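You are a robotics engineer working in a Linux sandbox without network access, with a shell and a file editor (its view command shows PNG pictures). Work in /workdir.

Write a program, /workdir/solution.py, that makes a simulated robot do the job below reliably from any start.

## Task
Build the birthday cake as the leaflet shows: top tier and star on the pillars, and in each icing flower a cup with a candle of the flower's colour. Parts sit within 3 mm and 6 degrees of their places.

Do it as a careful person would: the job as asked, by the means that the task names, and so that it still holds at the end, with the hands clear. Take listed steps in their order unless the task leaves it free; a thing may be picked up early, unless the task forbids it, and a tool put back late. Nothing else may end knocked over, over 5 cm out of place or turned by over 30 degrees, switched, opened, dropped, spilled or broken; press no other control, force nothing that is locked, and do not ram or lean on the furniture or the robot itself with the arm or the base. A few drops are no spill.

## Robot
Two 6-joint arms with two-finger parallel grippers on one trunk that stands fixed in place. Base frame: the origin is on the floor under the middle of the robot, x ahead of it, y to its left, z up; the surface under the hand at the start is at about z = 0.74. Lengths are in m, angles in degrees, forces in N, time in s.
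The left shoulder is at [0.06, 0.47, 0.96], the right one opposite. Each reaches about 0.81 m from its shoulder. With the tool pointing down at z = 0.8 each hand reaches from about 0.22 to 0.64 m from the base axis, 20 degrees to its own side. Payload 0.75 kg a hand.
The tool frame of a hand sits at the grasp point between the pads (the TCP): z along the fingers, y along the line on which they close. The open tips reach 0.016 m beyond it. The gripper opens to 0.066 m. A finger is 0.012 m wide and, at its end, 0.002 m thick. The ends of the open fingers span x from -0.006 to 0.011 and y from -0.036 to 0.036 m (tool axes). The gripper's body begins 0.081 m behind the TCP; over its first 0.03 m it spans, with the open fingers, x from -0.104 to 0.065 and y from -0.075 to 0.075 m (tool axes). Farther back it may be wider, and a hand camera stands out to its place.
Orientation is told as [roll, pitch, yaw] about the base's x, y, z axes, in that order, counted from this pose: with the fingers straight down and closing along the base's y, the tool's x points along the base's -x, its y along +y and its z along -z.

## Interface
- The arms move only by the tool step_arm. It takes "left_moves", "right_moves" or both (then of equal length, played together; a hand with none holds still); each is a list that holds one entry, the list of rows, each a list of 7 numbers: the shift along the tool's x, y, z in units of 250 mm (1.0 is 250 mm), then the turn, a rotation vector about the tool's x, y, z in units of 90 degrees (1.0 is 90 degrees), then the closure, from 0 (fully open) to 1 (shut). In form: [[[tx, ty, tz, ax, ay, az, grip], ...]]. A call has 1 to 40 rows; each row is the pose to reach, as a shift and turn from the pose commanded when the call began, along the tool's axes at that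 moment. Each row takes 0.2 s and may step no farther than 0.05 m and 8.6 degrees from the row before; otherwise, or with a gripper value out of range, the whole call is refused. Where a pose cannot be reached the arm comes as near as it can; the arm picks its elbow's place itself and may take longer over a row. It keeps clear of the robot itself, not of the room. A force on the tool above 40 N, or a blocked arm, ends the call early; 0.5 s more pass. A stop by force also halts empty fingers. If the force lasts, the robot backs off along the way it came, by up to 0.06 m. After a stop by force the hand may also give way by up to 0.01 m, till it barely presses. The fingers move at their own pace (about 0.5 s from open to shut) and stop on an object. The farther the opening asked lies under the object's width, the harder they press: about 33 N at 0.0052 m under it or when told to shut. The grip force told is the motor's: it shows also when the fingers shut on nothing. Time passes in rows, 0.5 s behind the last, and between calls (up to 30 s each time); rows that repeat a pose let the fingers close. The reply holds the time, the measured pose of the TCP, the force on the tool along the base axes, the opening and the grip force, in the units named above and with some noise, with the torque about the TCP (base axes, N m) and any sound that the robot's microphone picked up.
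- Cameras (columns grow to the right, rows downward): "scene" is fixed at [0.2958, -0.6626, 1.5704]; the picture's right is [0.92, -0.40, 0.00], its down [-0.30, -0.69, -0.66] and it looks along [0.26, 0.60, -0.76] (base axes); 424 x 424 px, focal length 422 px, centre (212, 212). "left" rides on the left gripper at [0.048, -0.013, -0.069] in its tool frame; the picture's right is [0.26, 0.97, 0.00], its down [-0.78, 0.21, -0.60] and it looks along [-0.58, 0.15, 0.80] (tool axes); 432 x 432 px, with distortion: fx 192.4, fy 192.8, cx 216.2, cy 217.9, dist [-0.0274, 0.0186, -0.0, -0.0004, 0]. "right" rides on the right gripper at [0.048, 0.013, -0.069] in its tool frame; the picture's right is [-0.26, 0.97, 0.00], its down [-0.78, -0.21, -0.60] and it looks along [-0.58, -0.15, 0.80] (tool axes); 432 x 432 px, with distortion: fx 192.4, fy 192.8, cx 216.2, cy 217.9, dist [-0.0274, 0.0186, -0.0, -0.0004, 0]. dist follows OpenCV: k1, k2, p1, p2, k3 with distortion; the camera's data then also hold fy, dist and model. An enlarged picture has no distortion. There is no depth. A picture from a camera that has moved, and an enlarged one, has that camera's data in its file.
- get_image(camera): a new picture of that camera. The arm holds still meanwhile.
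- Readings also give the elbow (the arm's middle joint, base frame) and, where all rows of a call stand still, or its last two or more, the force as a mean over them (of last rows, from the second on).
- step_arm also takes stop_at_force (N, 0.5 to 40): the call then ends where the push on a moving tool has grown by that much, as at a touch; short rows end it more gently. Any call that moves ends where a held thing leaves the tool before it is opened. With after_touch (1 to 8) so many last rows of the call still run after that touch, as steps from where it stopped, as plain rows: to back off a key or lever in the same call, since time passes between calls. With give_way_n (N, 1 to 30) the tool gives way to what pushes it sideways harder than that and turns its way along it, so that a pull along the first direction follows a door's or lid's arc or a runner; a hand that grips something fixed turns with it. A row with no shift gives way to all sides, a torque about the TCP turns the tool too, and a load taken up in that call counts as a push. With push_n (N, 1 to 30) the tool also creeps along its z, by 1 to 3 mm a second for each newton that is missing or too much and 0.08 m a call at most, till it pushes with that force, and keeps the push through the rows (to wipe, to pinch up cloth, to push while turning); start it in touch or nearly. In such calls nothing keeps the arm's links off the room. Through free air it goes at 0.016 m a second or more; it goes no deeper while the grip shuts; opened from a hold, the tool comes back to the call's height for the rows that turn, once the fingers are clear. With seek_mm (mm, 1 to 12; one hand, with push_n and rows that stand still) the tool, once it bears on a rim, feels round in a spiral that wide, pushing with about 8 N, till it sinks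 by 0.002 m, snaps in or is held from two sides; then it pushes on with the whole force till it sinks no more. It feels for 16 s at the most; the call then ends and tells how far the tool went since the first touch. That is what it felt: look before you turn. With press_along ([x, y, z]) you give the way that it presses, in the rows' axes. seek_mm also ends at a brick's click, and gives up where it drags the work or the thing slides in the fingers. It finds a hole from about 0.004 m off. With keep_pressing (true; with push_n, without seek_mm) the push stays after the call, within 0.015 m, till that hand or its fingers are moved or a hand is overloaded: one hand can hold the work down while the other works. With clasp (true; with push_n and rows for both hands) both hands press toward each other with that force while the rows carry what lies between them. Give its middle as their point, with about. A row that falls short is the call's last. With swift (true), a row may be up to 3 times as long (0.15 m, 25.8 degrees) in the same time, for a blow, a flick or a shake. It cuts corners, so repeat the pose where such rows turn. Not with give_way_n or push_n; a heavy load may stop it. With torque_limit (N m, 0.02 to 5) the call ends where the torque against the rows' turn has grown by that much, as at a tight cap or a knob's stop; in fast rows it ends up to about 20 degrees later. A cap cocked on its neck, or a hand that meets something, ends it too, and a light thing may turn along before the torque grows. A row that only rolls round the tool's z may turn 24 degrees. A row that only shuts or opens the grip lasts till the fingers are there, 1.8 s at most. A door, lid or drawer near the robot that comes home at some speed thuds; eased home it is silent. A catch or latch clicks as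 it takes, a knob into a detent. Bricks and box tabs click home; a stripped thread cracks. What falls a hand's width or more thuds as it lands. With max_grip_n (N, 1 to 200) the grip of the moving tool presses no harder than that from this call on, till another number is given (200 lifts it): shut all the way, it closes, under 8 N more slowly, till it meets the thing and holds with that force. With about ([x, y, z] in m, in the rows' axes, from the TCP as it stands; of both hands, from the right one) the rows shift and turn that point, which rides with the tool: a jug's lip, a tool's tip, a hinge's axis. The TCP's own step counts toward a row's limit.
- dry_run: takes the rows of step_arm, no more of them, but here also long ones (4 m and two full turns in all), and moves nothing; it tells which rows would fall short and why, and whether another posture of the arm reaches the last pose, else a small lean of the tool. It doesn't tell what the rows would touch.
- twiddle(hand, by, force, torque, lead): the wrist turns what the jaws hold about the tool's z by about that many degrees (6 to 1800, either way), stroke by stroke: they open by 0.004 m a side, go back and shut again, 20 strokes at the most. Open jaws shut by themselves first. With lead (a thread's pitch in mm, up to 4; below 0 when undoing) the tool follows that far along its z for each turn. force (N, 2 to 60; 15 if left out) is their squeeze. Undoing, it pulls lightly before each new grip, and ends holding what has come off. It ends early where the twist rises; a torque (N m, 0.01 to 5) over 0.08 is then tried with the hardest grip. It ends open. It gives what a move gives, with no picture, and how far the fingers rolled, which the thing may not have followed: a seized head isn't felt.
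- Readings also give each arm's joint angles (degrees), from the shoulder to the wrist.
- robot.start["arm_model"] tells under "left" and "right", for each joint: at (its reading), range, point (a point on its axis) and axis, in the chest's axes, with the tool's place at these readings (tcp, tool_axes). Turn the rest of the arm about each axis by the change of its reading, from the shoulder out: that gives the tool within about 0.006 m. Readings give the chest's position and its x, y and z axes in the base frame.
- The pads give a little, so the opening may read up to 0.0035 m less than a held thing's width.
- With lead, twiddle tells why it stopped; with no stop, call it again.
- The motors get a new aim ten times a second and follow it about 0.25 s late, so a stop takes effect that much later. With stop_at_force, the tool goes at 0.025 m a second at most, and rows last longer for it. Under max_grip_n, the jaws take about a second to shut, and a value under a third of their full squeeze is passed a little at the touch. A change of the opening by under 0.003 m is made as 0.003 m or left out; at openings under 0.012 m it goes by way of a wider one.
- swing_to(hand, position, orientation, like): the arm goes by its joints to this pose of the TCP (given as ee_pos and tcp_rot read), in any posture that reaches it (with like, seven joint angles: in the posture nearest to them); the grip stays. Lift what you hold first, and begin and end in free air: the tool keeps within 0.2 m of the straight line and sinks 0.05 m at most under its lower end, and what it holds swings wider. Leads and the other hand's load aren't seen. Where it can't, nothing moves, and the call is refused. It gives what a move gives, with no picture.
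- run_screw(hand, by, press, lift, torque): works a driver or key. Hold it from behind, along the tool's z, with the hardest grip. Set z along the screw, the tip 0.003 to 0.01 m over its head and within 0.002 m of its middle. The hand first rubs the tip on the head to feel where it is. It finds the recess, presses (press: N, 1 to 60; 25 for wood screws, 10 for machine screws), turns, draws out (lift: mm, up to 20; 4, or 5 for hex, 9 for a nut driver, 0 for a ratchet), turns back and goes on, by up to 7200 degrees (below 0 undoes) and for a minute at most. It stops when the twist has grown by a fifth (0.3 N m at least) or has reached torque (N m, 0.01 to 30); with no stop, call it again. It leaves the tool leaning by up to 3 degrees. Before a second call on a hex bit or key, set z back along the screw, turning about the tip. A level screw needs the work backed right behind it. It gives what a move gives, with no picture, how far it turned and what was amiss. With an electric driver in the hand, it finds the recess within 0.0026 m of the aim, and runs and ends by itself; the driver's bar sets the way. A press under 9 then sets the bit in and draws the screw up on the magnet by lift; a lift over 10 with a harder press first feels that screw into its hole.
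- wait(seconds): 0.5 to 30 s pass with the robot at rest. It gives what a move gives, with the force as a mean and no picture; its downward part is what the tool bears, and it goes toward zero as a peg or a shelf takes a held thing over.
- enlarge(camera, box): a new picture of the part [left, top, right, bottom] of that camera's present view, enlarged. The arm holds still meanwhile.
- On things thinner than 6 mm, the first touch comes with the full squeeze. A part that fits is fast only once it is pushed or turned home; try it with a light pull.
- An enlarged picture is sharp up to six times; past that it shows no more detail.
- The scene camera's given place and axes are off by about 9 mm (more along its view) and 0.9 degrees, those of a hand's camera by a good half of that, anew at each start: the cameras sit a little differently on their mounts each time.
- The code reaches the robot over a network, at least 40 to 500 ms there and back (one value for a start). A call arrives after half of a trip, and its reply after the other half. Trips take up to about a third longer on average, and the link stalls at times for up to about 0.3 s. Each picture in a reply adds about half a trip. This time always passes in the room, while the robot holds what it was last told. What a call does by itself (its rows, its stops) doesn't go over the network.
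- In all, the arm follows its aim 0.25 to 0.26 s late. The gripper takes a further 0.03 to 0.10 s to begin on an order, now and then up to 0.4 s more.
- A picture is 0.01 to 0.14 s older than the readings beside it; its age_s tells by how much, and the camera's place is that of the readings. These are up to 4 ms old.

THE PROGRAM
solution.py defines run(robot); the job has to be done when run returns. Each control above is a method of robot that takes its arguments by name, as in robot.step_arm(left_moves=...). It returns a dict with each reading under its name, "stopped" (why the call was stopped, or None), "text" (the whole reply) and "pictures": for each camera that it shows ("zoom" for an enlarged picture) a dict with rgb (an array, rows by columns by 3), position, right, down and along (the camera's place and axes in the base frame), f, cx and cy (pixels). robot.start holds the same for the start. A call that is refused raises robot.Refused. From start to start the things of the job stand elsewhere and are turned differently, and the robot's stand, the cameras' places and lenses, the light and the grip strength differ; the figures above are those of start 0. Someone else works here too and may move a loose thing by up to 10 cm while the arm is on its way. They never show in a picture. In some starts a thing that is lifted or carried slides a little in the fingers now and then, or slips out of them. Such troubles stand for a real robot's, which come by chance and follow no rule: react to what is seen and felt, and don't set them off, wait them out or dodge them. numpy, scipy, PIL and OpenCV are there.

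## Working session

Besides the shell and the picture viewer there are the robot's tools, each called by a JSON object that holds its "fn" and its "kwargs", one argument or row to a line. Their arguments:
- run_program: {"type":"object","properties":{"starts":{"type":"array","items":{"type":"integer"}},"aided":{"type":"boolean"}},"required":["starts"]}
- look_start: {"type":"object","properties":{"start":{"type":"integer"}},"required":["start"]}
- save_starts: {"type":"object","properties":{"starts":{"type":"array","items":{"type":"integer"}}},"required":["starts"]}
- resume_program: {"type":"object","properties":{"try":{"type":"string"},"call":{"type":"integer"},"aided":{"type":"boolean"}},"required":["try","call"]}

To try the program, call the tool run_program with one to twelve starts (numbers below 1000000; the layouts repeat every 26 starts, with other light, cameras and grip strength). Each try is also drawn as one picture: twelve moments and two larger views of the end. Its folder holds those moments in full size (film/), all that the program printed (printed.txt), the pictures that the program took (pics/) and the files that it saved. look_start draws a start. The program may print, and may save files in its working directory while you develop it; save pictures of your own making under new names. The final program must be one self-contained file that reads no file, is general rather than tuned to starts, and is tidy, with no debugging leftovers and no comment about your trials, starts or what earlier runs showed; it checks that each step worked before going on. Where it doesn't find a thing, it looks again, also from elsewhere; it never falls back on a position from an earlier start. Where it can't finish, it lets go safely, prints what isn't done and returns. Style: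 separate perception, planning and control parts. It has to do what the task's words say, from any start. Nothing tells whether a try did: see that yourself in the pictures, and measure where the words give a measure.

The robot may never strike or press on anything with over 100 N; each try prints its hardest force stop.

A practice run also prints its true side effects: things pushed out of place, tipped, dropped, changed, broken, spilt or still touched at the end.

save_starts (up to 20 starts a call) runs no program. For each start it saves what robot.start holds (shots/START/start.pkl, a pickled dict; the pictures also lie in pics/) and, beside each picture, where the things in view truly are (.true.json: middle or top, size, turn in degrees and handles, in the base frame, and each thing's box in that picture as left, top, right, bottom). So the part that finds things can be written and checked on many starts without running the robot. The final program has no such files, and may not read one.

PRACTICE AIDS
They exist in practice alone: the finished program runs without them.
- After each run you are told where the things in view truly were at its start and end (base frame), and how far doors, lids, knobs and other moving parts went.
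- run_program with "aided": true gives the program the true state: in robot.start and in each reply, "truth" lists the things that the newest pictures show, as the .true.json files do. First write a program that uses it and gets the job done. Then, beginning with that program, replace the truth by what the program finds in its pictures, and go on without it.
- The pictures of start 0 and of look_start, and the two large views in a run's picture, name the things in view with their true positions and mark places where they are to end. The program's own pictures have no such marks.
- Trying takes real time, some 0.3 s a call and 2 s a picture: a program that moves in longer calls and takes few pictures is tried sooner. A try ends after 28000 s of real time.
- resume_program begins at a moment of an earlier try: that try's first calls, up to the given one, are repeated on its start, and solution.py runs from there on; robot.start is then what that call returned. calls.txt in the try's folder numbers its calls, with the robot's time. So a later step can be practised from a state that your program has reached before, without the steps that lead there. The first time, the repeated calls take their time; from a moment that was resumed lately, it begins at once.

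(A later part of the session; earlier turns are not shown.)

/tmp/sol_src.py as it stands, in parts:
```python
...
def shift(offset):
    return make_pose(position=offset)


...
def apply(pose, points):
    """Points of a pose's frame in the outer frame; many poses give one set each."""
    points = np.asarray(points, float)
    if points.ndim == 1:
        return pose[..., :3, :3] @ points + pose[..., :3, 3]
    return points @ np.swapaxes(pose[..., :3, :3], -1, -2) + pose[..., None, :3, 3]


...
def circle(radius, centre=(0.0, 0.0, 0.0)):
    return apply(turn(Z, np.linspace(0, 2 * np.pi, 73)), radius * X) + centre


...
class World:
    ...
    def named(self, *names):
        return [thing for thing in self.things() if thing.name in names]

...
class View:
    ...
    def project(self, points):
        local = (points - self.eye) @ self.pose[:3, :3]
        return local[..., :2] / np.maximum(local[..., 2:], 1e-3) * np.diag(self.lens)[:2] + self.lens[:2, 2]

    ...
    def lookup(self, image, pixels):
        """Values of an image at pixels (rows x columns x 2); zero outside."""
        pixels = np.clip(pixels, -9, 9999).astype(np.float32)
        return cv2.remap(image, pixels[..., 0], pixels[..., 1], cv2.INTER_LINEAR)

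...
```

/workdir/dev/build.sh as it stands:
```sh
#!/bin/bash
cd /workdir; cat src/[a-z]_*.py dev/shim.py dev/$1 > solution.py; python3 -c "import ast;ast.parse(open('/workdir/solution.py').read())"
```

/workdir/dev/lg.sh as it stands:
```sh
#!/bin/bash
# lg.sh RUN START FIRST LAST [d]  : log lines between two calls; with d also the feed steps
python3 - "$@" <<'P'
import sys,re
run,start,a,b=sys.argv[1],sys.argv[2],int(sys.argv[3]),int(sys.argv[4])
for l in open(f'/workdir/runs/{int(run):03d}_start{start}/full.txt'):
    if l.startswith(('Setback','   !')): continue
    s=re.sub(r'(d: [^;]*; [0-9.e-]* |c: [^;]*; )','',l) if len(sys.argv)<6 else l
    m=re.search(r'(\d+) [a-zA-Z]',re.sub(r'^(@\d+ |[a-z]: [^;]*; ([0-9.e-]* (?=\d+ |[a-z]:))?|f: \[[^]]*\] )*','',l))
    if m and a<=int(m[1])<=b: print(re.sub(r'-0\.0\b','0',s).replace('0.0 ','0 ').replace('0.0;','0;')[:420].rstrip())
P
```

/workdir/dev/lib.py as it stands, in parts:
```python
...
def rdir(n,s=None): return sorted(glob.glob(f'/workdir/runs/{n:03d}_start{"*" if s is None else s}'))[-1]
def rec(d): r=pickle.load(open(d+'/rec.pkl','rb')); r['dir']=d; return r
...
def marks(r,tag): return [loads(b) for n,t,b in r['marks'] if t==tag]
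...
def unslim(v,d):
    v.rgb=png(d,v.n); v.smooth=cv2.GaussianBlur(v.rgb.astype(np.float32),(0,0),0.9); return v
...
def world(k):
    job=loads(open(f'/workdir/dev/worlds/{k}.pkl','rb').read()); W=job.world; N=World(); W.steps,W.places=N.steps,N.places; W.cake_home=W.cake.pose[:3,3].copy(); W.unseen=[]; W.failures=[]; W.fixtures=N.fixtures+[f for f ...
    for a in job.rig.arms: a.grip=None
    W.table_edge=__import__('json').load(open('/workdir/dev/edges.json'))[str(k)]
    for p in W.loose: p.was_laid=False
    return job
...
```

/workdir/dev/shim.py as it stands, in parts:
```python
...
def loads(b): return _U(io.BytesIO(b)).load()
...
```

```bash
cd /workdir/dev; cp -r ../src src_v7; cat x11.py | head -20; ./build.sh x11.py
```

```text
def verdict(robot,job):
    if not robot.start.get('truth'): return
    first=max(i for i,l in enumerate(robot.log) if l['name']=='step_arm' and l['args'].get('left_moves',l['args'].get('right_moves'))[0][-1][6]==1.0)
    r=robot.get_image(camera='scene'); c=[t for t in r['truth'] if 'iced' in t['name']]
    if c:
        l,t,rr,b=c[0]['box']; t-=35
        for x0,x1 in ((l,(l+rr)//2),((l+rr)//2,rr)):
            for y0,y1 in ((t,(t+b)//2),((t+b)//2,b)): robot.enlarge(camera='scene',box=[max(0,x0),max(0,y0),x1,y1])
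    pics=[l['reply']['truth'] for l in robot.log[first:] if l.get('reply',{}).get('pictures') and l['reply'].get('truth')][-9:]
    T=[]
    for t in [t for p in pics[::-1] for t in p]:
        if not any(o['name']==t['name'] and np.linalg.norm(np.subtract(o['centre'],t['centre']))<.006 for o in T): T.append(t)
    c=[t for t in T if 'iced' in t['name']][0]; y=yaw_of(job.world.cake.pose); y+=wrap(c['yaw']*DEG-y,np.pi); P=planar(*c['centre'][:2],0,y)
    c0=[t for t in robot.start['truth'] if 'iced' in t['name']]
    H=dict(pillar=.8325,cup=.822,plate=.886,tier=.8995,star=.9375,candle=.855); bad=[]; worst=np.zeros(3)
    for p in job.world.places:
        g=apply(P,np.r_[p.local[:2,3],H[p.name]]); C=[t for t in T if {'cup':'cup','candle':f'{p.colour} striped'}.get(p.name,p.name) in t['name']]
        if not C: bad.append(f'{p} unseen'); continue
        t=min(C,key=lambda t:length(t['centre']-g)); d=length(t['centre']-g)/MM; tw=abs(wrap(t['yaw']-y/DEG,360/p.kind.symmetry)) if p.kind.symmetry else 0
        if d>2.8 or t['tilt']>5 or tw>5: bad.append(f"{p} {d:.1f}mm {t['tilt']}deg tw{tw:.0f}")
```

{"fn": "run_program", "kwargs": {
  "starts": [72,2013,2019,2057,2046,20,113,111,104,116,126,112],
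  "aided": true
}}

```text
start 72: the program ran to its end; ended at 2530 s after 1514 calls; force stops 0; side effects: none; picture: runs/045_start72/film.png
truly, at the start (base frame, m): iced birthday cake middle [0.528, -0.016, 0.781], turned -149.0 degrees; spiked pillar middle [0.459, -0.234, 0.789], turned -96.0 degrees; spiked pillar middle [0.518, -0.24, 0.789], turned -96.0 degrees; spiked pillar middle [0.453, -0.289, 0.789], turned -96.0 degrees; spiked pillar middle [0.513, -0.295, 0.789], turned -96.0 degrees; separator plate middle [0.63, -0.281, 0.774], turned -96.0 degrees; small top tier middle [0.5, -0.371, 0.784], turned -96.0 degrees; gold star topper middle [0.65, -0.384, 0.774], turned -96.0 degrees; candle cup middle [0.707, 0.239, 0.747], turned 138.0 degrees; pink striped candle middle [0.58, 0.365, 0.773], turned -90.0 degrees; candle cup middle [0.453, 0.447, 0.747], turned -69.0 degrees; blue striped candle middle [0.645, 0.3, 0.773], turned -90.0 degrees; candle cup middle [0.612, 0.448, 0.747], turned 180.0 degrees; yellow striped candle middle [0.58, 0.235, 0.773], turned -90.0 degrees; candle cup middle [0.547, 0.483, 0.747], turned 148.0 degrees; candle cup middle [0.379, 0.238, 0.747], turned 165.0 degrees
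truly, at the end (base frame, m): iced birthday cake middle [0.503, -0.007, 0.781], turned -149.0 degrees; spiked pillar middle [0.467, 0.002, 0.832], turned 105.0 degrees; spiked pillar middle [0.538, -0.016, 0.832], turned -119.0 degrees; spiked pillar middle [0.494, -0.043, 0.832], turned -157.0 degrees; spiked pillar middle [0.511, 0.029, 0.832], turned 147.0 degrees; separator plate middle [0.502, -0.007, 0.886], turned -59.0 degrees; small top tier middle [0.5, -0.371, 0.784], turned -96.0 degrees; gold star topper middle [0.649, -0.384, 0.774], turned -96.0 degrees; pink striped candle middle [0.562, 0.026, 0.855], turned -107.0 degrees; candle cup middle [0.445, 0.024, 0.821], turned -163.0 degrees; blue striped candle middle [0.504, 0.059, 0.855], turned 84.0 degrees; candle cup middle [0.501, 0.059, 0.821], turned -14.0 degrees; yellow striped candle middle [0.448, 0.023, 0.855], turned 31.0 degrees; candle cup middle [0.504, -0.073, 0.821], turned 151.0 degrees; pink striped candle middle [0.45, -0.041, 0.855], turned -9.0 degrees; candle cup middle [0.56, -0.039, 0.821], turned 2.0 degrees
# setbacks 1 undone ['tier', 'star']
Traceback (most recent call last):
KeyError: 'box'

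calls 1514 pics 333 sim 2530 real 2025 in calls 1312

start 2013: the program ran to its end; ended at 1951 s after 1243 calls; force stops 0; side effects: none; picture: runs/045_start2013/film.png
truly, at the start (base frame, m): iced birthday cake middle [0.433, -0.115, 0.781], turned -7.0 degrees; spiked pillar middle [0.299, -0.302, 0.789], turned -88.0 degrees; spiked pillar middle [0.359, -0.3, 0.789], turned -88.0 degrees; spiked pillar middle [0.301, -0.357, 0.789], turned -88.0 degrees; spiked pillar middle [0.361, -0.355, 0.789], turned -88.0 degrees; separator plate middle [0.475, -0.327, 0.774], turned -88.0 degrees; small top tier middle [0.358, -0.432, 0.784], turned -88.0 degrees; gold star topper middle [0.508, -0.426, 0.774], turned -88.0 degrees; candle cup middle [0.274, 0.17, 0.747], turned 94.0 degrees; pink striped candle middle [0.48, 0.315, 0.773], turned -90.0 degrees; candle cup middle [0.283, 0.269, 0.747], turned -144.0 degrees; blue striped candle middle [0.545, 0.25, 0.773], turned -90.0 degrees; candle cup middle [0.286, 0.207, 0.747], turned -165.0 degrees; yellow striped candle middle [0.48, 0.185, 0.773], turned -90.0 degrees; candle cup middle [0.483, 0.369, 0.747], turned 94.0 degrees; pink striped candle middle [0.545, 0.185, 0.773], turned -90.0 degrees
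truly, at the end (base frame, m): iced birthday cake middle [0.433, -0.115, 0.781], turned -7.0 degrees; spiked pillar middle [0.456, -0.144, 0.832], turned -145.0 degrees; spiked pillar middle [0.463, -0.093, 0.832], turned 49.0 degrees; spiked pillar middle [0.404, -0.137, 0.832], turned 33.0 degrees; separator plate middle [0.434, -0.114, 0.886], turned 172.0 degrees; small top tier middle [0.435, -0.114, 0.9], turned -95.0 degrees; gold star topper middle [0.435, -0.115, 0.938], turned -7.0 degrees; candle cup middle [0.393, -0.167, 0.821], turned -44.0 degrees; pink striped candle middle [0.499, -0.123, 0.855], turned 43.0 degrees; candle cup middle [0.474, -0.062, 0.821], turned -50.0 degrees; blue striped candle middle [0.474, -0.062, 0.855], turned 111.0 degrees; candle cup middle [0.408, -0.054, 0.821], turned -19.0 degrees; yellow striped candle middle [0.459, -0.175, 0.855], turned -3.0 degrees; candle cup middle [0.459, -0.176, 0.821], turned 22.0 degrees; pink striped candle middle [0.368, -0.107, 0.855], turned -147.0 degrees; candle cup middle [0.368, -0.107, 0.821], turned -139.0 degrees
# setbacks 0 undone []
Traceback (most recent call last):
KeyError: 'box'

calls 1243 pics 223 sim 1951 real 1655 in calls 1053

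start 2019: the program ran to its end; ended at 2686 s after 1740 calls; force stops 0; side effects: none; picture: runs/045_start2019/film.png
truly, at the start (base frame, m): iced birthday cake middle [0.535, -0.097, 0.781], turned 179.0 degrees; spiked pillar middle [0.426, -0.398, 0.789], turned -81.0 degrees; spiked pillar middle [0.485, -0.389, 0.789], turned -81.0 degrees; spiked pillar middle [0.435, -0.453, 0.789], turned -81.0 degrees; spiked pillar middle [0.494, -0.443, 0.789], turned -81.0 degrees; separator plate middle [0.604, -0.401, 0.774], turned -81.0 degrees; small top tier middle [0.501, -0.52, 0.784], turned -81.0 degrees; gold star topper middle [0.649, -0.495, 0.774], turned -81.0 degrees; candle cup middle [0.51, 0.084, 0.759], turned -96.0 degrees; pink striped candle middle [0.58, 0.215, 0.773], turned -90.0 degrees; candle cup middle [0.445, 0.15, 0.759], turned -90.0 degrees; blue striped candle middle [0.645, 0.15, 0.773], turned -90.0 degrees; candle cup middle [0.384, 0.132, 0.747], turned -21.0 degrees; yellow striped candle middle [0.58, 0.085, 0.773], turned -90.0 degrees; candle cup middle [0.35, 0.255, 0.755], turned 57.0 degrees; pink striped candle middle [0.645, 0.085, 0.773], turned -90.0 degrees
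truly, at the end (base frame, m): iced birthday cake middle [0.534, -0.094, 0.781], turned -177.0 degrees; spiked pillar middle [0.507, -0.069, 0.833], turned 31.0 degrees; spiked pillar middle [0.559, -0.066, 0.832], turned 157.0 degrees; spiked pillar middle [0.509, -0.122, 0.833], turned -149.0 degrees; spiked pillar middle [0.561, -0.118, 0.832], turned 142.0 degrees; separator plate middle [0.531, -0.092, 0.869], turned -14.0 degrees; small top tier middle [0.501, -0.52, 0.784], turned -81.0 degrees; gold star topper middle [0.649, -0.495, 0.774], turned -81.0 degrees; candle cup middle [0.499, -0.039, 0.821], turned -177.0 degrees; pink striped candle middle [0.469, -0.097, 0.855], turned 163.0 degrees; candle cup middle [0.57, -0.149, 0.821], turned -22.0 degrees; blue striped candle middle [0.504, -0.152, 0.855], turned -148.0 degrees; candle cup middle [0.469, -0.097, 0.821], turned 93.0 degrees; yellow striped candle middle [0.57, -0.149, 0.855], turned -133.0 degrees; candle cup middle [0.6, -0.09, 0.821], turned -129.0 degrees; pink striped candle middle [0.603, -0.089, 0.855], turned -136.0 degrees
# setbacks 6 undone ['plate', 'tier', 'star', 'pink candle']
Traceback (most recent call last):
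KeyError: 'box'

calls 1740 pics 407 sim 2686 real 2127 in calls 1380

start 2057: the program ran to its end; ended at 2039 s after 1373 calls; force stops 0; side effects: none; picture: runs/045_start2057/film.png
truly, at the start (base frame, m): iced birthday cake middle [0.432, -0.003, 0.781], turned 112.0 degrees; spiked pillar middle [0.324, -0.275, 0.789], turned -79.0 degrees; spiked pillar middle [0.383, -0.264, 0.789], turned -79.0 degrees; spiked pillar middle [0.335, -0.329, 0.789], turned -79.0 degrees; spiked pillar middle [0.394, -0.318, 0.789], turned -79.0 degrees; separator plate middle [0.502, -0.272, 0.774], turned -79.0 degrees; small top tier middle [0.403, -0.395, 0.784], turned -79.0 degrees; candle cup middle [0.285, 0.338, 0.747], turned -138.0 degrees; pink striped candle middle [0.48, 0.365, 0.773], turned -90.0 degrees; candle cup middle [0.345, 0.3, 0.759], turned -90.0 degrees; blue striped candle middle [0.545, 0.3, 0.773], turned -90.0 degrees; candle cup middle [0.655, 0.241, 0.747], turned 118.0 degrees; yellow striped candle middle [0.48, 0.235, 0.773], turned -90.0 degrees; candle cup middle [0.49, 0.165, 0.747], turned 116.0 degrees; pink striped candle middle [0.545, 0.235, 0.773], turned -90.0 degrees; candle cup middle [0.381, 0.469, 0.755], turned 31.0 degrees
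truly, at the end (base frame, m): iced birthday cake middle [0.425, -0.008, 0.781], turned 110.0 degrees; spiked pillar middle [0.391, 0.007, 0.832], turned 33.0 degrees; spiked pillar middle [0.409, -0.042, 0.832], turned -168.0 degrees; separator plate middle [0.425, -0.008, 0.886], turned 110.0 degrees; small top tier middle [0.425, -0.009, 0.9], turned -98.0 degrees; gold star topper middle [0.426, -0.01, 0.938], turned -68.0 degrees; candle cup middle [0.489, -0.02, 0.821], turned -66.0 degrees; pink striped candle middle [0.447, -0.07, 0.855], turned 30.0 degrees; candle cup middle [0.36, 0.003, 0.821], turned 118.0 degrees; blue striped candle middle [0.36, 0.003, 0.855], turned -147.0 degrees; yellow striped candle middle [0.382, -0.059, 0.855], turned 44.0 degrees; candle cup middle [0.382, -0.059, 0.821], turned -137.0 degrees; pink striped candle middle [0.402, 0.053, 0.855], turned 55.0 degrees; candle cup middle [0.402, 0.053, 0.821], turned 165.0 degrees; blue striped candle middle [0.49, -0.02, 0.855], turned -110.0 degrees; candle cup middle [0.447, -0.071, 0.821], turned -122.0 degrees
# setbacks 1 undone []
Traceback (most recent call last):
KeyError: 'box'

calls 1373 pics 226 sim 2039 real 1702 in calls 1102

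start 2046: the program ran to its end; ended at 1673 s after 1336 calls; force stops 0; side effects: none; picture: runs/045_start2046/film.png
truly, at the start (base frame, m): iced birthday cake middle [0.452, -0.032, 0.781], turned -108.0 degrees; spiked pillar middle [0.303, -0.238, 0.789], turned -94.0 degrees; spiked pillar middle [0.363, -0.241, 0.789], turned -94.0 degrees; spiked pillar middle [0.299, -0.293, 0.789], turned -94.0 degrees; spiked pillar middle [0.359, -0.296, 0.789], turned -94.0 degrees; separator plate middle [0.475, -0.279, 0.774], turned -94.0 degrees; small top tier middle [0.349, -0.373, 0.784], turned -94.0 degrees; gold star topper middle [0.499, -0.38, 0.774], turned -94.0 degrees; candle cup middle [0.658, 0.361, 0.747], turned -70.0 degrees; pink striped candle middle [0.48, 0.365, 0.773], turned -90.0 degrees; blue striped candle middle [0.545, 0.3, 0.773], turned -90.0 degrees; candle cup middle [0.28, 0.395, 0.747], turned -176.0 degrees; yellow striped candle middle [0.48, 0.235, 0.773], turned -90.0 degrees; candle cup middle [0.595, 0.293, 0.747], turned 151.0 degrees; candle cup middle [0.604, 0.268, 0.747], turned 22.0 degrees; blue striped candle middle [0.48, 0.3, 0.773], turned -90.0 degrees
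truly, at the end (base frame, m): iced birthday cake middle [0.445, -0.032, 0.781], turned -105.0 degrees; spiked pillar middle [0.463, -0.063, 0.832], turned -99.0 degrees; spiked pillar middle [0.413, -0.05, 0.832], turned 1.0 degrees; spiked pillar middle [0.426, 0.0, 0.832], turned 30.0 degrees; separator plate middle [0.445, -0.032, 0.886], turned -14.0 degrees; small top tier middle [0.446, -0.032, 0.9], turned -171.0 degrees; gold star topper middle [0.446, -0.033, 0.938], turned 75.0 degrees; candle cup middle [0.382, -0.049, 0.821], turned 55.0 degrees; pink striped candle middle [0.428, -0.096, 0.855], turned 24.0 degrees; candle cup middle [0.508, -0.014, 0.821], turned 12.0 degrees; blue striped candle middle [0.399, 0.014, 0.855], turned -145.0 degrees; candle cup middle [0.461, 0.032, 0.821], turned -57.0 degrees; yellow striped candle middle [0.508, -0.014, 0.855], turned -63.0 degrees; candle cup middle [0.398, 0.014, 0.821], turned -122.0 degrees; pink striped candle middle [0.461, 0.032, 0.855], turned 86.0 degrees; candle cup middle [0.492, -0.078, 0.821], turned 16.0 degrees
# setbacks 1 undone []
Traceback (most recent call last):
KeyError: 'box'

calls 1336 pics 232 sim 1673 real 1554 in calls 943

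start 20: the program ran to its end; ended at 1851 s after 1421 calls; force stops 0; side effects: none; picture: runs/045_start20/film.png
truly, at the start (base frame, m): iced birthday cake middle [0.528, -0.016, 0.781], turned -149.0 degrees; spiked pillar middle [0.459, -0.234, 0.789], turned -96.0 degrees; spiked pillar middle [0.518, -0.24, 0.789], turned -96.0 degrees; spiked pillar middle [0.453, -0.289, 0.789], turned -96.0 degrees; spiked pillar middle [0.513, -0.295, 0.789], turned -96.0 degrees; separator plate middle [0.63, -0.281, 0.774], turned -96.0 degrees; small top tier middle [0.5, -0.371, 0.784], turned -96.0 degrees; gold star topper middle [0.65, -0.384, 0.774], turned -96.0 degrees; candle cup middle [0.707, 0.239, 0.747], turned 138.0 degrees; pink striped candle middle [0.58, 0.365, 0.773], turned -90.0 degrees; candle cup middle [0.453, 0.447, 0.747], turned -69.0 degrees; blue striped candle middle [0.645, 0.3, 0.773], turned -90.0 degrees; candle cup middle [0.612, 0.448, 0.747], turned 180.0 degrees; yellow striped candle middle [0.58, 0.235, 0.773], turned -90.0 degrees; pink striped candle middle [0.645, 0.235, 0.773], turned -90.0 degrees; candle cup middle [0.379, 0.238, 0.747], turned 165.0 degrees
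truly, at the end (base frame, m): iced birthday cake middle [0.502, -0.023, 0.781], turned -153.0 degrees; spiked pillar middle [0.536, -0.034, 0.832], turned 58.0 degrees; spiked pillar middle [0.512, 0.012, 0.832], turned 58.0 degrees; spiked pillar middle [0.466, -0.012, 0.832], turned 102.0 degrees; spiked pillar middle [0.49, -0.058, 0.832], turned 86.0 degrees; separator plate middle [0.501, -0.023, 0.886], turned -63.0 degrees; small top tier middle [0.501, -0.023, 0.9], turned 104.0 degrees; gold star topper middle [0.502, -0.022, 0.938], turned -153.0 degrees; candle cup middle [0.56, 0.007, 0.821], turned -3.0 degrees; pink striped candle middle [0.443, -0.052, 0.855], turned 17.0 degrees; candle cup middle [0.505, 0.043, 0.821], turned 97.0 degrees; blue striped candle middle [0.497, -0.088, 0.855], turned -56.0 degrees; candle cup middle [0.447, 0.013, 0.821], turned 45.0 degrees; yellow striped candle middle [0.447, 0.012, 0.855], turned 41.0 degrees; candle cup middle [0.498, -0.089, 0.821], turned 138.0 degrees; pink striped candle middle [0.56, 0.007, 0.855], turned -122.0 degrees
# setbacks 3 undone []
Traceback (most recent call last):
KeyError: 'box'

calls 1421 pics 223 sim 1851 real 1702 in calls 1067

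start 113: the program ran to its end; ended at 2041 s after 1604 calls; force stops 0; side effects: none; picture: runs/045_start113/film.png
truly, at the start (base frame, m): iced birthday cake middle [0.588, -0.034, 0.781], turned 179.0 degrees; spiked pillar middle [0.525, -0.284, 0.789], turned -94.0 degrees; spiked pillar middle [0.585, -0.288, 0.789], turned -94.0 degrees; spiked pillar middle [0.521, -0.339, 0.789], turned -94.0 degrees; spiked pillar middle [0.581, -0.343, 0.789], turned -94.0 degrees; separator plate middle [0.698, -0.326, 0.774], turned -94.0 degrees; small top tier middle [0.571, -0.42, 0.784], turned -94.0 degrees; gold star topper middle [0.721, -0.428, 0.774], turned -94.0 degrees; candle cup middle [0.436, 0.124, 0.747], turned -161.0 degrees; pink striped candle middle [0.63, 0.315, 0.773], turned -90.0 degrees; candle cup middle [0.413, 0.14, 0.755], turned 73.0 degrees; blue striped candle middle [0.695, 0.25, 0.773], turned -90.0 degrees; candle cup middle [0.407, 0.289, 0.755], turned 71.0 degrees; yellow striped candle middle [0.63, 0.185, 0.773], turned -90.0 degrees; candle cup middle [0.504, 0.381, 0.747], turned 71.0 degrees; pink striped candle middle [0.695, 0.185, 0.773], turned -90.0 degrees
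truly, at the end (base frame, m): iced birthday cake middle [0.586, -0.035, 0.781], turned -180.0 degrees; spiked pillar middle [0.612, -0.06, 0.832], turned 48.0 degrees; spiked pillar middle [0.559, -0.009, 0.832], turned 0.0 degrees; spiked pillar middle [0.56, -0.061, 0.832], turned 79.0 degrees; separator plate middle [0.586, -0.035, 0.886], turned -180.0 degrees; small top tier middle [0.586, -0.034, 0.9], turned -82.0 degrees; gold star topper middle [0.585, -0.034, 0.938], turned 1.0 degrees; candle cup middle [0.619, -0.091, 0.821], turned -30.0 degrees; pink striped candle middle [0.521, -0.034, 0.855], turned -1.0 degrees; candle cup middle [0.553, -0.092, 0.821], turned 155.0 degrees; blue striped candle middle [0.553, -0.091, 0.855], turned -63.0 degrees; yellow striped candle middle [0.552, 0.022, 0.855], turned -141.0 degrees; candle cup middle [0.521, -0.035, 0.821], turned 30.0 degrees; pink striped candle middle [0.651, -0.034, 0.855], turned -131.0 degrees; candle cup middle [0.552, 0.022, 0.821], turned 151.0 degrees; blue striped candle middle [0.618, 0.022, 0.855], turned 122.0 degrees
# setbacks 4 undone []
Traceback (most recent call last):
KeyError: 'box'

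calls 1604 pics 236 sim 2041 real 1792 in calls 1186

start 111: the program ran to its end; ended at 1881 s after 1464 calls; force stops 0; side effects: none; picture: runs/045_start111/film.png
truly, at the start (base frame, m): iced birthday cake middle [0.566, -0.051, 0.781], turned 36.0 degrees; spiked pillar middle [0.414, -0.263, 0.789], turned -91.0 degrees; spiked pillar middle [0.474, -0.264, 0.789], turned -91.0 degrees; spiked pillar middle [0.413, -0.318, 0.789], turned -91.0 degrees; spiked pillar middle [0.473, -0.319, 0.789], turned -91.0 degrees; separator plate middle [0.588, -0.296, 0.774], turned -91.0 degrees; small top tier middle [0.466, -0.396, 0.784], turned -91.0 degrees; gold star topper middle [0.616, -0.397, 0.774], turned -91.0 degrees; candle cup middle [0.456, 0.37, 0.747], turned 100.0 degrees; pink striped candle middle [0.58, 0.315, 0.773], turned -90.0 degrees; candle cup middle [0.39, 0.128, 0.747], turned 173.0 degrees; blue striped candle middle [0.645, 0.25, 0.773], turned -90.0 degrees; candle cup middle [0.386, 0.338, 0.747], turned -175.0 degrees; yellow striped candle middle [0.58, 0.185, 0.773], turned -90.0 degrees; candle cup middle [0.705, 0.183, 0.747], turned 165.0 degrees; pink striped candle middle [0.645, 0.185, 0.773], turned -90.0 degrees
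truly, at the end (base frame, m): iced birthday cake middle [0.562, -0.051, 0.781], turned 19.0 degrees; spiked pillar middle [0.594, -0.067, 0.832], turned 39.0 degrees; spiked pillar middle [0.545, -0.083, 0.832], turned 124.0 degrees; spiked pillar middle [0.528, -0.035, 0.832], turned 4.0 degrees; separator plate middle [0.561, -0.051, 0.886], turned -70.0 degrees; small top tier middle [0.561, -0.051, 0.9], turned -111.0 degrees; gold star topper middle [0.559, -0.05, 0.938], turned -160.0 degrees; candle cup middle [0.611, -0.094, 0.821], turned 64.0 degrees; pink striped candle middle [0.5, -0.072, 0.855], turned 21.0 degrees; candle cup middle [0.5, -0.072, 0.821], turned -55.0 degrees; blue striped candle middle [0.549, -0.115, 0.855], turned -23.0 degrees; candle cup middle [0.549, -0.115, 0.821], turned -57.0 degrees; yellow striped candle middle [0.611, -0.093, 0.855], turned 171.0 degrees; candle cup middle [0.624, -0.029, 0.821], turned -12.0 degrees; pink striped candle middle [0.623, -0.029, 0.855], turned 152.0 degrees; candle cup middle [0.574, 0.014, 0.821], turned -25.0 degrees
# setbacks 2 undone []
Traceback (most recent call last):
KeyError: 'box'

calls 1464 pics 237 sim 1881 real 1747 in calls 1132

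start 104: the program ran to its end; ended at 2128 s after 1464 calls; force stops 0; side effects: none; picture: runs/045_start104/film.png
truly, at the start (base frame, m): iced birthday cake middle [0.54, -0.067, 0.781], turned 39.0 degrees; spiked pillar middle [0.401, -0.309, 0.789], turned -81.0 degrees; spiked pillar middle [0.46, -0.3, 0.789], turned -81.0 degrees; spiked pillar middle [0.41, -0.364, 0.789], turned -81.0 degrees; spiked pillar middle [0.469, -0.354, 0.789], turned -81.0 degrees; separator plate middle [0.579, -0.311, 0.774], turned -81.0 degrees; small top tier middle [0.477, -0.431, 0.784], turned -81.0 degrees; candle cup middle [0.693, 0.285, 0.747], turned 159.0 degrees; pink striped candle middle [0.58, 0.315, 0.773], turned -90.0 degrees; candle cup middle [0.376, 0.154, 0.747], turned 164.0 degrees; blue striped candle middle [0.645, 0.25, 0.773], turned -90.0 degrees; candle cup middle [0.605, 0.09, 0.755], turned 145.0 degrees; yellow striped candle middle [0.58, 0.185, 0.773], turned -90.0 degrees; candle cup middle [0.631, 0.363, 0.759], turned -16.0 degrees; pink striped candle middle [0.645, 0.185, 0.773], turned -90.0 degrees; candle cup middle [0.425, 0.39, 0.747], turned -64.0 degrees
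truly, at the end (base frame, m): iced birthday cake middle [0.542, -0.061, 0.781], turned 43.0 degrees; spiked pillar middle [0.543, -0.025, 0.832], turned 17.0 degrees; spiked pillar middle [0.579, -0.062, 0.832], turned 89.0 degrees; spiked pillar middle [0.541, -0.098, 0.832], turned 164.0 degrees; spiked pillar middle [0.505, -0.06, 0.832], turned 149.0 degrees; separator plate middle [0.542, -0.061, 0.886], turned -46.0 degrees; small top tier middle [0.542, -0.061, 0.9], turned 122.0 degrees; gold star topper middle [0.541, -0.062, 0.938], turned 43.0 degrees; candle cup middle [0.605, -0.08, 0.821], turned -17.0 degrees; pink striped candle middle [0.59, -0.016, 0.855], turned -106.0 degrees; candle cup middle [0.59, -0.016, 0.821], turned -46.0 degrees; blue striped candle middle [0.557, -0.125, 0.855], turned -16.0 degrees; candle cup middle [0.494, -0.106, 0.821], turned -121.0 degrees; yellow striped candle middle [0.479, -0.043, 0.855], turned 35.0 degrees; candle cup middle [0.479, -0.043, 0.821], turned 28.0 degrees; pink striped candle middle [0.494, -0.106, 0.855], turned -7.0 degrees
# setbacks 3 undone []
Traceback (most recent call last):
KeyError: 'box'

calls 1464 pics 228 sim 2128 real 1779 in calls 1223

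start 116: the program ran to its end; ended at 2432 s after 1534 calls; force stops 0; side effects: none; picture: runs/045_start116/film.png
truly, at the start (base frame, m): iced birthday cake middle [0.558, -0.002, 0.781], turned 111.0 degrees; spiked pillar middle [0.396, -0.319, 0.789], turned -71.0 degrees; spiked pillar middle [0.453, -0.3, 0.789], turned -71.0 degrees; spiked pillar middle [0.413, -0.371, 0.789], turned -72.0 degrees; spiked pillar middle [0.47, -0.352, 0.789], turned -72.0 degrees; separator plate middle [0.571, -0.292, 0.774], turned -72.0 degrees; small top tier middle [0.49, -0.427, 0.784], turned -72.0 degrees; gold star topper middle [0.632, -0.378, 0.774], turned -71.0 degrees; candle cup middle [0.721, 0.393, 0.747], turned -161.0 degrees; pink striped candle middle [0.58, 0.365, 0.773], turned -90.0 degrees; candle cup middle [0.613, 0.156, 0.747], turned 168.0 degrees; blue striped candle middle [0.645, 0.3, 0.773], turned -90.0 degrees; yellow striped candle middle [0.58, 0.235, 0.773], turned -90.0 degrees; candle cup middle [0.342, 0.397, 0.755], turned -105.0 degrees; pink striped candle middle [0.645, 0.235, 0.773], turned -90.0 degrees; candle cup middle [0.357, 0.21, 0.755], turned 73.0 degrees
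truly, at the end (base frame, m): iced birthday cake middle [0.552, 0.001, 0.781], turned 107.0 degrees; spiked pillar middle [0.519, 0.018, 0.832], turned 76.0 degrees; spiked pillar middle [0.568, 0.033, 0.832], turned 137.0 degrees; spiked pillar middle [0.534, -0.032, 0.832], turned -176.0 degrees; spiked pillar middle [0.584, -0.017, 0.832], turned 33.0 degrees; separator plate middle [0.552, 0.001, 0.886], turned 107.0 degrees; small top tier middle [0.551, 0.001, 0.9], turned -86.0 degrees; gold star topper middle [0.55, 0.0, 0.938], turned 106.0 degrees; candle cup middle [0.596, 0.049, 0.821], turned 137.0 degrees; pink striped candle middle [0.532, 0.063, 0.855], turned -120.0 degrees; candle cup middle [0.507, -0.047, 0.821], turned 167.0 degrees; blue striped candle middle [0.615, -0.014, 0.855], turned -109.0 degrees; candle cup middle [0.571, -0.062, 0.821], turned 77.0 degrees; yellow striped candle middle [0.596, 0.049, 0.855], turned -99.0 degrees; candle cup middle [0.616, -0.014, 0.821], turned -174.0 degrees; pink striped candle middle [0.57, -0.062, 0.855], turned 8.0 degrees
# setbacks 2 undone []
Traceback (most recent call last):
KeyError: 'box'

calls 1534 pics 241 sim 2432 real 1970 in calls 1407

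start 126: the program ran to its end; ended at 2173 s after 1415 calls; force stops 0; side effects: none; picture: runs/045_start126/film.png
truly, at the start (base frame, m): iced birthday cake middle [0.521, 0.017, 0.781], turned 95.0 degrees; spiked pillar middle [0.392, -0.219, 0.789], turned -97.0 degrees; spiked pillar middle [0.452, -0.227, 0.789], turned -97.0 degrees; spiked pillar middle [0.385, -0.274, 0.789], turned -97.0 degrees; spiked pillar middle [0.445, -0.281, 0.789], turned -97.0 degrees; separator plate middle [0.562, -0.27, 0.774], turned -97.0 degrees; small top tier middle [0.431, -0.357, 0.784], turned -97.0 degrees; gold star topper middle [0.58, -0.373, 0.774], turned -97.0 degrees; candle cup middle [0.299, 0.282, 0.755], turned -14.0 degrees; pink striped candle middle [0.53, 0.365, 0.773], turned -90.0 degrees; candle cup middle [0.323, 0.216, 0.747], turned 105.0 degrees; blue striped candle middle [0.595, 0.3, 0.773], turned -90.0 degrees; candle cup middle [0.328, 0.432, 0.747], turned -145.0 degrees; yellow striped candle middle [0.53, 0.235, 0.773], turned -90.0 degrees; candle cup middle [0.66, 0.204, 0.747], turned -162.0 degrees; pink striped candle middle [0.595, 0.235, 0.773], turned -90.0 degrees
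truly, at the end (base frame, m): iced birthday cake middle [0.495, 0.003, 0.781], turned 95.0 degrees; spiked pillar middle [0.467, 0.027, 0.832], turned 70.0 degrees; spiked pillar middle [0.523, -0.021, 0.832], turned 109.0 degrees; spiked pillar middle [0.471, -0.025, 0.832], turned 34.0 degrees; spiked pillar middle [0.519, 0.031, 0.832], turned 104.0 degrees; separator plate middle [0.496, 0.004, 0.886], turned 95.0 degrees; small top tier middle [0.495, 0.003, 0.9], turned -174.0 degrees; gold star topper middle [0.494, 0.005, 0.938], turned -84.0 degrees; candle cup middle [0.549, 0.041, 0.821], turned 49.0 degrees; pink striped candle middle [0.489, 0.069, 0.855], turned -104.0 degrees; candle cup middle [0.436, 0.031, 0.821], turned 65.0 degrees; blue striped candle middle [0.554, -0.025, 0.855], turned -94.0 degrees; candle cup middle [0.49, 0.069, 0.821], turned -13.0 degrees; yellow striped candle middle [0.442, -0.034, 0.855], turned 34.0 degrees; candle cup middle [0.555, -0.025, 0.821], turned 59.0 degrees; pink striped candle middle [0.5, -0.063, 0.855], turned -144.0 degrees
# setbacks 3 undone []
Traceback (most recent call last):
KeyError: 'box'

calls 1415 pics 232 sim 2172 real 1864 in calls 1274

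start 112: the program ran to its end; ended at 1942 s after 1413 calls; force stops 0; side effects: none; picture: runs/045_start112/film.png
truly, at the start (base frame, m): iced birthday cake middle [0.519, -0.079, 0.781], turned 180.0 degrees; spiked pillar middle [0.411, -0.274, 0.789], turned -84.0 degrees; spiked pillar middle [0.47, -0.268, 0.789], turned -84.0 degrees; spiked pillar middle [0.417, -0.329, 0.789], turned -84.0 degrees; spiked pillar middle [0.476, -0.322, 0.789], turned -84.0 degrees; separator plate middle [0.588, -0.285, 0.774], turned -84.0 degrees; small top tier middle [0.48, -0.399, 0.784], turned -84.0 degrees; gold star topper middle [0.629, -0.381, 0.774], turned -84.0 degrees; candle cup middle [0.395, 0.25, 0.759], turned -102.0 degrees; pink striped candle middle [0.53, 0.315, 0.773], turned -90.0 degrees; candle cup middle [0.664, 0.276, 0.747], turned -143.0 degrees; blue striped candle middle [0.595, 0.25, 0.773], turned -90.0 degrees; candle cup middle [0.438, 0.383, 0.747], turned 146.0 degrees; yellow striped candle middle [0.53, 0.185, 0.773], turned -90.0 degrees; candle cup middle [0.324, 0.157, 0.747], turned 109.0 degrees; pink striped candle middle [0.595, 0.185, 0.773], turned -90.0 degrees
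truly, at the end (base frame, m): iced birthday cake middle [0.514, -0.082, 0.781], turned 173.0 degrees; spiked pillar middle [0.542, -0.059, 0.832], turned 78.0 degrees; spiked pillar middle [0.536, -0.111, 0.832], turned 82.0 degrees; spiked pillar middle [0.484, -0.104, 0.832], turned 173.0 degrees; spiked pillar middle [0.491, -0.053, 0.832], turned -38.0 degrees; separator plate middle [0.514, -0.082, 0.886], turned 83.0 degrees; small top tier middle [0.514, -0.082, 0.9], turned -108.0 degrees; gold star topper middle [0.512, -0.082, 0.938], turned 173.0 degrees; candle cup middle [0.488, -0.021, 0.821], turned 38.0 degrees; pink striped candle middle [0.449, -0.074, 0.855], turned 44.0 degrees; candle cup middle [0.579, -0.09, 0.821], turned 14.0 degrees; blue striped candle middle [0.474, -0.134, 0.855], turned -146.0 degrees; candle cup middle [0.553, -0.029, 0.821], turned -37.0 degrees; yellow striped candle middle [0.539, -0.143, 0.855], turned -32.0 degrees; candle cup middle [0.474, -0.134, 0.821], turned -37.0 degrees; pink striped candle middle [0.578, -0.09, 0.855], turned 122.0 degrees
# setbacks 4 undone []
Traceback (most recent call last):
KeyError: 'box'

calls 1413 pics 228 sim 1942 real 1769 in calls 1166
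```

```bash
cd /workdir/dev; for d in ../runs/045_*; do echo "== $d $(grep -o 'calibrated.*' $d/full.txt | head -2 | tr '\n' ' ')"; grep -oE '[0-9]+ SETBACK.*' $d/full.txt | cut -c1-110; done; ./lg.sh 045 72 1 1514 | grep -E 'tier|fixtures' | cut -c1-150 | head -30
```

```text
== ../runs/045_start104 calibrated right 9 1 5.2 2.6 0.0; calibrated left 9 1 0.0 1.3 1.7; 
716 SETBACK the cake could not be pushed
736 SETBACK the cake could not be pushed
754 SETBACK the cake could not be pushed
== ../runs/045_start111 calibrated right 9 1 0.0 2.8 4.8; calibrated left 9 1 2.9 0.6 0.0; 
690 SETBACK the cake could not be pushed
916 SETBACK the cup did not go in
== ../runs/045_start112 calibrated right 9 1 0.0 1.0 0.7; calibrated left 9 1 0.8 2.7 0.0; 
682 SETBACK the cake could not be pushed
729 SETBACK the cake could not be pushed
773 SETBACK the cake could not be pushed
793 SETBACK the cake could not be pushed
== ../runs/045_start113 calibrated right 9 1 1.6 1.3 0.0; calibrated left 9 1 0.0 1.3 3.4; 
523 SETBACK a cup could not be taken
618 SETBACK the cake could not be pushed
894 SETBACK the cake could not be pushed
1263 SETBACK a candle sticks in its hole
== ../runs/045_start116 calibrated right 9 1 0.0 2.3 5.1; calibrated left 9 1 0.0 4.9 7.8; 
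279 SETBACK the pillar did not go in
801 SETBACK the cake could not be pushed
== ../runs/045_start126 calibrated right 9 1 4.7 2.8 0.0; calibrated left 9 1 0.0 0.8 2.1; 
982 SETBACK a star has shifted
986 SETBACK a star has shifted
1239 SETBACK the blue candle did not go in
== ../runs/045_start20 calibrated right 9 1 0.0 10.8 17.7; calibrated left 9 1 0.0 1.5 3.1; 
1195 SETBACK the right camera cannot be brought to look there
1196 SETBACK the right camera cannot be brought to look there
1197 SETBACK the right camera cannot be brought to look there
== ../runs/045_start2013 calibrated right 9 1 2.5 1.2 0.0; calibrated left 9 1 0.1 0.0 1.7; 
== ../runs/045_start2019 calibrated right 9 1 0.0 2.8 8.0; calibrated left 9 1 0.0 0.3 3.9; 
845 SETBACK the plate did not go in
860 SETBACK the plate did not go in
874 SETBACK the plate did not go in
890 SETBACK the plate did not go in
959 SETBACK a plate is not seen in its place
1600 SETBACK a candle is not seen in its place
== ../runs/045_start2046 calibrated right 9 1 0.0 10.5 17.0; calibrated left 9 1 0.0 1.4 2.7; 
758 SETBACK a cup could not be taken
== ../runs/045_start2057 calibrated right 9 1 3.4 1.1 0.0; calibrated left 9 1 0.0 1.6 2.2; 
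1186 SETBACK the blue candle did not go in
== ../runs/045_start72 calibrated right 9 1 39.4 14.6 0.0; calibrated left 9 1 0.0 0.8 1.6; 
1477 SETBACK the cake could not be pushed
86 fixtures board board leaflet 0.33
932 fixtures board board leaflet 0.33
@962 982 fixtures board board leaflet 0.33
@1017 1041 fixtures board board leaflet 0.33
@1077 1097 fixtures board board leaflet 0.33
1116 examined tier 0.52 796.0 -4.0 764.6; None False
@1124 1144 fixtures board board leaflet 0.33
# setbacks 1 undone ['tier', 'star']
```

```bash
cd /workdir/dev; cat > t79.py <<'E'
from lib import *
d=rdir(45,'72'); r=rec(d); M=[loads(b) for n,t,b in r['marks'] if t=='view' and n<100]
V=[unslim(v,d) for tag,v,th in M if tag=='overview'][5:10]
W=marks(r,'surveyed')[0].world
rows=[]
for v in V[:4]:
    b=np.minimum(v.smooth*v.balance,255).astype(np.uint8)
    u=v.project(apply(shift([.5,-.371,.76]),circle(.02,.046*Z)[::9]))
    c=v.lookup(v.smooth,u[None])[0]; l=np.log(np.minimum(c*v.balance,255)+6); print(np.median(c,0),np.median(l-l[:,1:2],0))
    rows.append(np.vstack([v.rgb,b]))
cv2.imwrite('/workdir/pics/o.png',cv2.resize(np.hstack(rows),None,fx=.75,fy=.75)[...,::-1])
for s in ('20','2013','2019','2057','104','116'):
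    d=rdir(45,s); r=rec(d); M=[loads(b) for n,t,b in r['marks'] if t=='view' and n<100]; V=[unslim(v,d) for tag,v,th in M if tag=='overview'][5:10]
    T=marks(r,'surveyed')[0].world.named('tier')[0]; out=[]
    for v in V:
        u=v.project(apply(T.pose,circle(.02,.046*Z)[::9])); c=v.lookup(v.smooth,u[None])[0]; l=np.log(np.minimum(c*v.balance,255)+6); out.append(np.r_[np.median(c,0).round(),np.median(l-l[:,1:2],0)[::2].round(2)].tolist())
    print(s,out[:3])
E
python3 t79.py;  ./lg.sh 045 2019 815 900 | cut -c1-200
```

```text
[142.664 208.526 206.768] [-0.142  0.    -0.151]
[168.342 250.219 252.47 ] [-0.021  0.    -0.01 ]
[178.346 251.028 253.942] [ 0.     0.    -0.004]
[164.375 236.989 237.645] [-0.044  0.    -0.069]
20 [[174.0, 182.0, 145.0, -0.15, -0.15], [215.0, 225.0, 183.0, -0.15, -0.13], [203.0, 207.0, 172.0, -0.13, -0.12]]
2013 [[170.0, 202.0, 176.0, -0.15, -0.15], [212.0, 242.0, 220.0, -0.12, -0.11], [222.0, 251.0, 230.0, -0.11, -0.09]]
816 confirm [0.74/225] -0.1 -0.1 -0.3 / -0.2 -0.1 0;
823 gripped plate 1.3 0.4 0.3 / -0.3 0.4 0.2; 0.0106
u: -1.4 -0.8 1.6; 0.07946 u: -0.4 -0.1 3.7; 0.09421 u: 1.2 0.5 7.7; 0.19 u: -0.5 -0.6 11.6; 0.17 u: -0.7 0.3 14.6; 1.11 836 measure [0.77/412] 0 0 0 / 0 0 0; [0.93/97] -0.5 0.3 -0.1 / 0 0 0;
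836 slid 0.1 -0.2 0.2 / 0 -0.1 0.1; doubt 0.06397
840 measure [0.76/408] 0 0 0 / 0 0 0; [0.87/90] 0.1 0.4 0.1 / 0 0 -0.1;
840 slid 0.2 0.4 -1.5 / 0.1 -0.1 0; doubt 0.06424
840 aligned -0.1 -0.2 -3.4 / -0.1 0.1 0;
844 in 4.63 1.0 0.7 4.6 / 0.2 -0.7 0.3;
845 SETBACK the plate did not go in
@845 845 TRANSFER right plate 501.2 -73.1 913.5; plate 502.7 -73.4 872.0; 0.67 0
849 measure [0.77/419] 0 0 0 / 0 0 -0.1; [0.88/104] -0.1 -0.6 -0.1 / 0 0 0.1;
849 slid -0.2 -0.6 1.5 / -0.2 0.4 0; doubt 0.06223
853 measure [0.78/395] 0 0 0 / 0 0 0; [0.87/86] 0 0.1 0.1 / 0 0 0;
853 slid -0.2 0 -0.4 / 0 0 0.1; doubt 0.06471
853 aligned -0.4 -1.1 -2.7 / -0.3 0.4 0.1;
859 in 5.07 1.7 0.7 5.1 / -0.5 -0.5 0.3;
860 SETBACK the plate did not go in
@860 860 TRANSFER right plate 501.8 -73.6 911.7; plate 502.6 -73.8 872.0; 1.27 0
863 measure [0.74/401] 0 0 0 / 0 0 0; [0.93/99] 0.2 0.1 -0.1 / 0 0 0;
863 slid 0.1 0.2 0.3 / 0.4 0.3 -0.3; doubt 0.06523
867 measure [0.77/392] 0 0 0 / 0 0 0; [0.88/87] 0 0.1 0 / 0 0 0;
867 slid 0.1 0.1 -0.1 / 0 0 0.1; doubt 0.06573
867 aligned 0.2 -0.1 -1.6 / -0.1 0.1 0.2;
873 in 5.36 1.3 0.6 5.4 / -0.2 -0.9 0.3;
874 SETBACK the plate did not go in
@874 874 TRANSFER right plate 501.3 -73.6 911.1; plate 502.8 -73.6 871.9; 1.07 0
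881 measure [0.75/471] 0 0 0 / 0 0 0; [0.80/44] 0 -0.4 0.1 / 0 0 0;
881 slid -0.4 -0.6 0 / -0.8 0.3 0.4; doubt 0.05219
885 measure [0.76/472] 0 0 0 / 0 0 0; [0.70/28] 0.1 0.1 0.1 / 0 0 -0.1;
885 slid -1.1 0.7 -0.7 / 0.1 0.3 0.2; doubt 0.05128
885 aligned -1.5 -0.2 -3.0 / 0 0.6 0.1;
889 in 5.67 1.8 0.6 5.7 / 0.4 0.2 -0.3;
890 SETBACK the plate did not go in
@890 890 TRANSFER right plate 501.3 -73.6 910.4; LAY 572.7 -399.0 759.7; 0.07544 0
899 laid 0.2 -0.3 -0.4 / -0.1 -0.2 -0.2;Traceback (most recent call last):
  File "/workdir/dev/t79.py", line 14, in <module>
    T=marks(r,'surveyed')[0].world.named('tier')[0]; out=[]
      ~~~~~~~~~~~~~~~~~~~~~~~~~~~~~~~~~~~~~~~~~~^^^
IndexError: list index out of range
```

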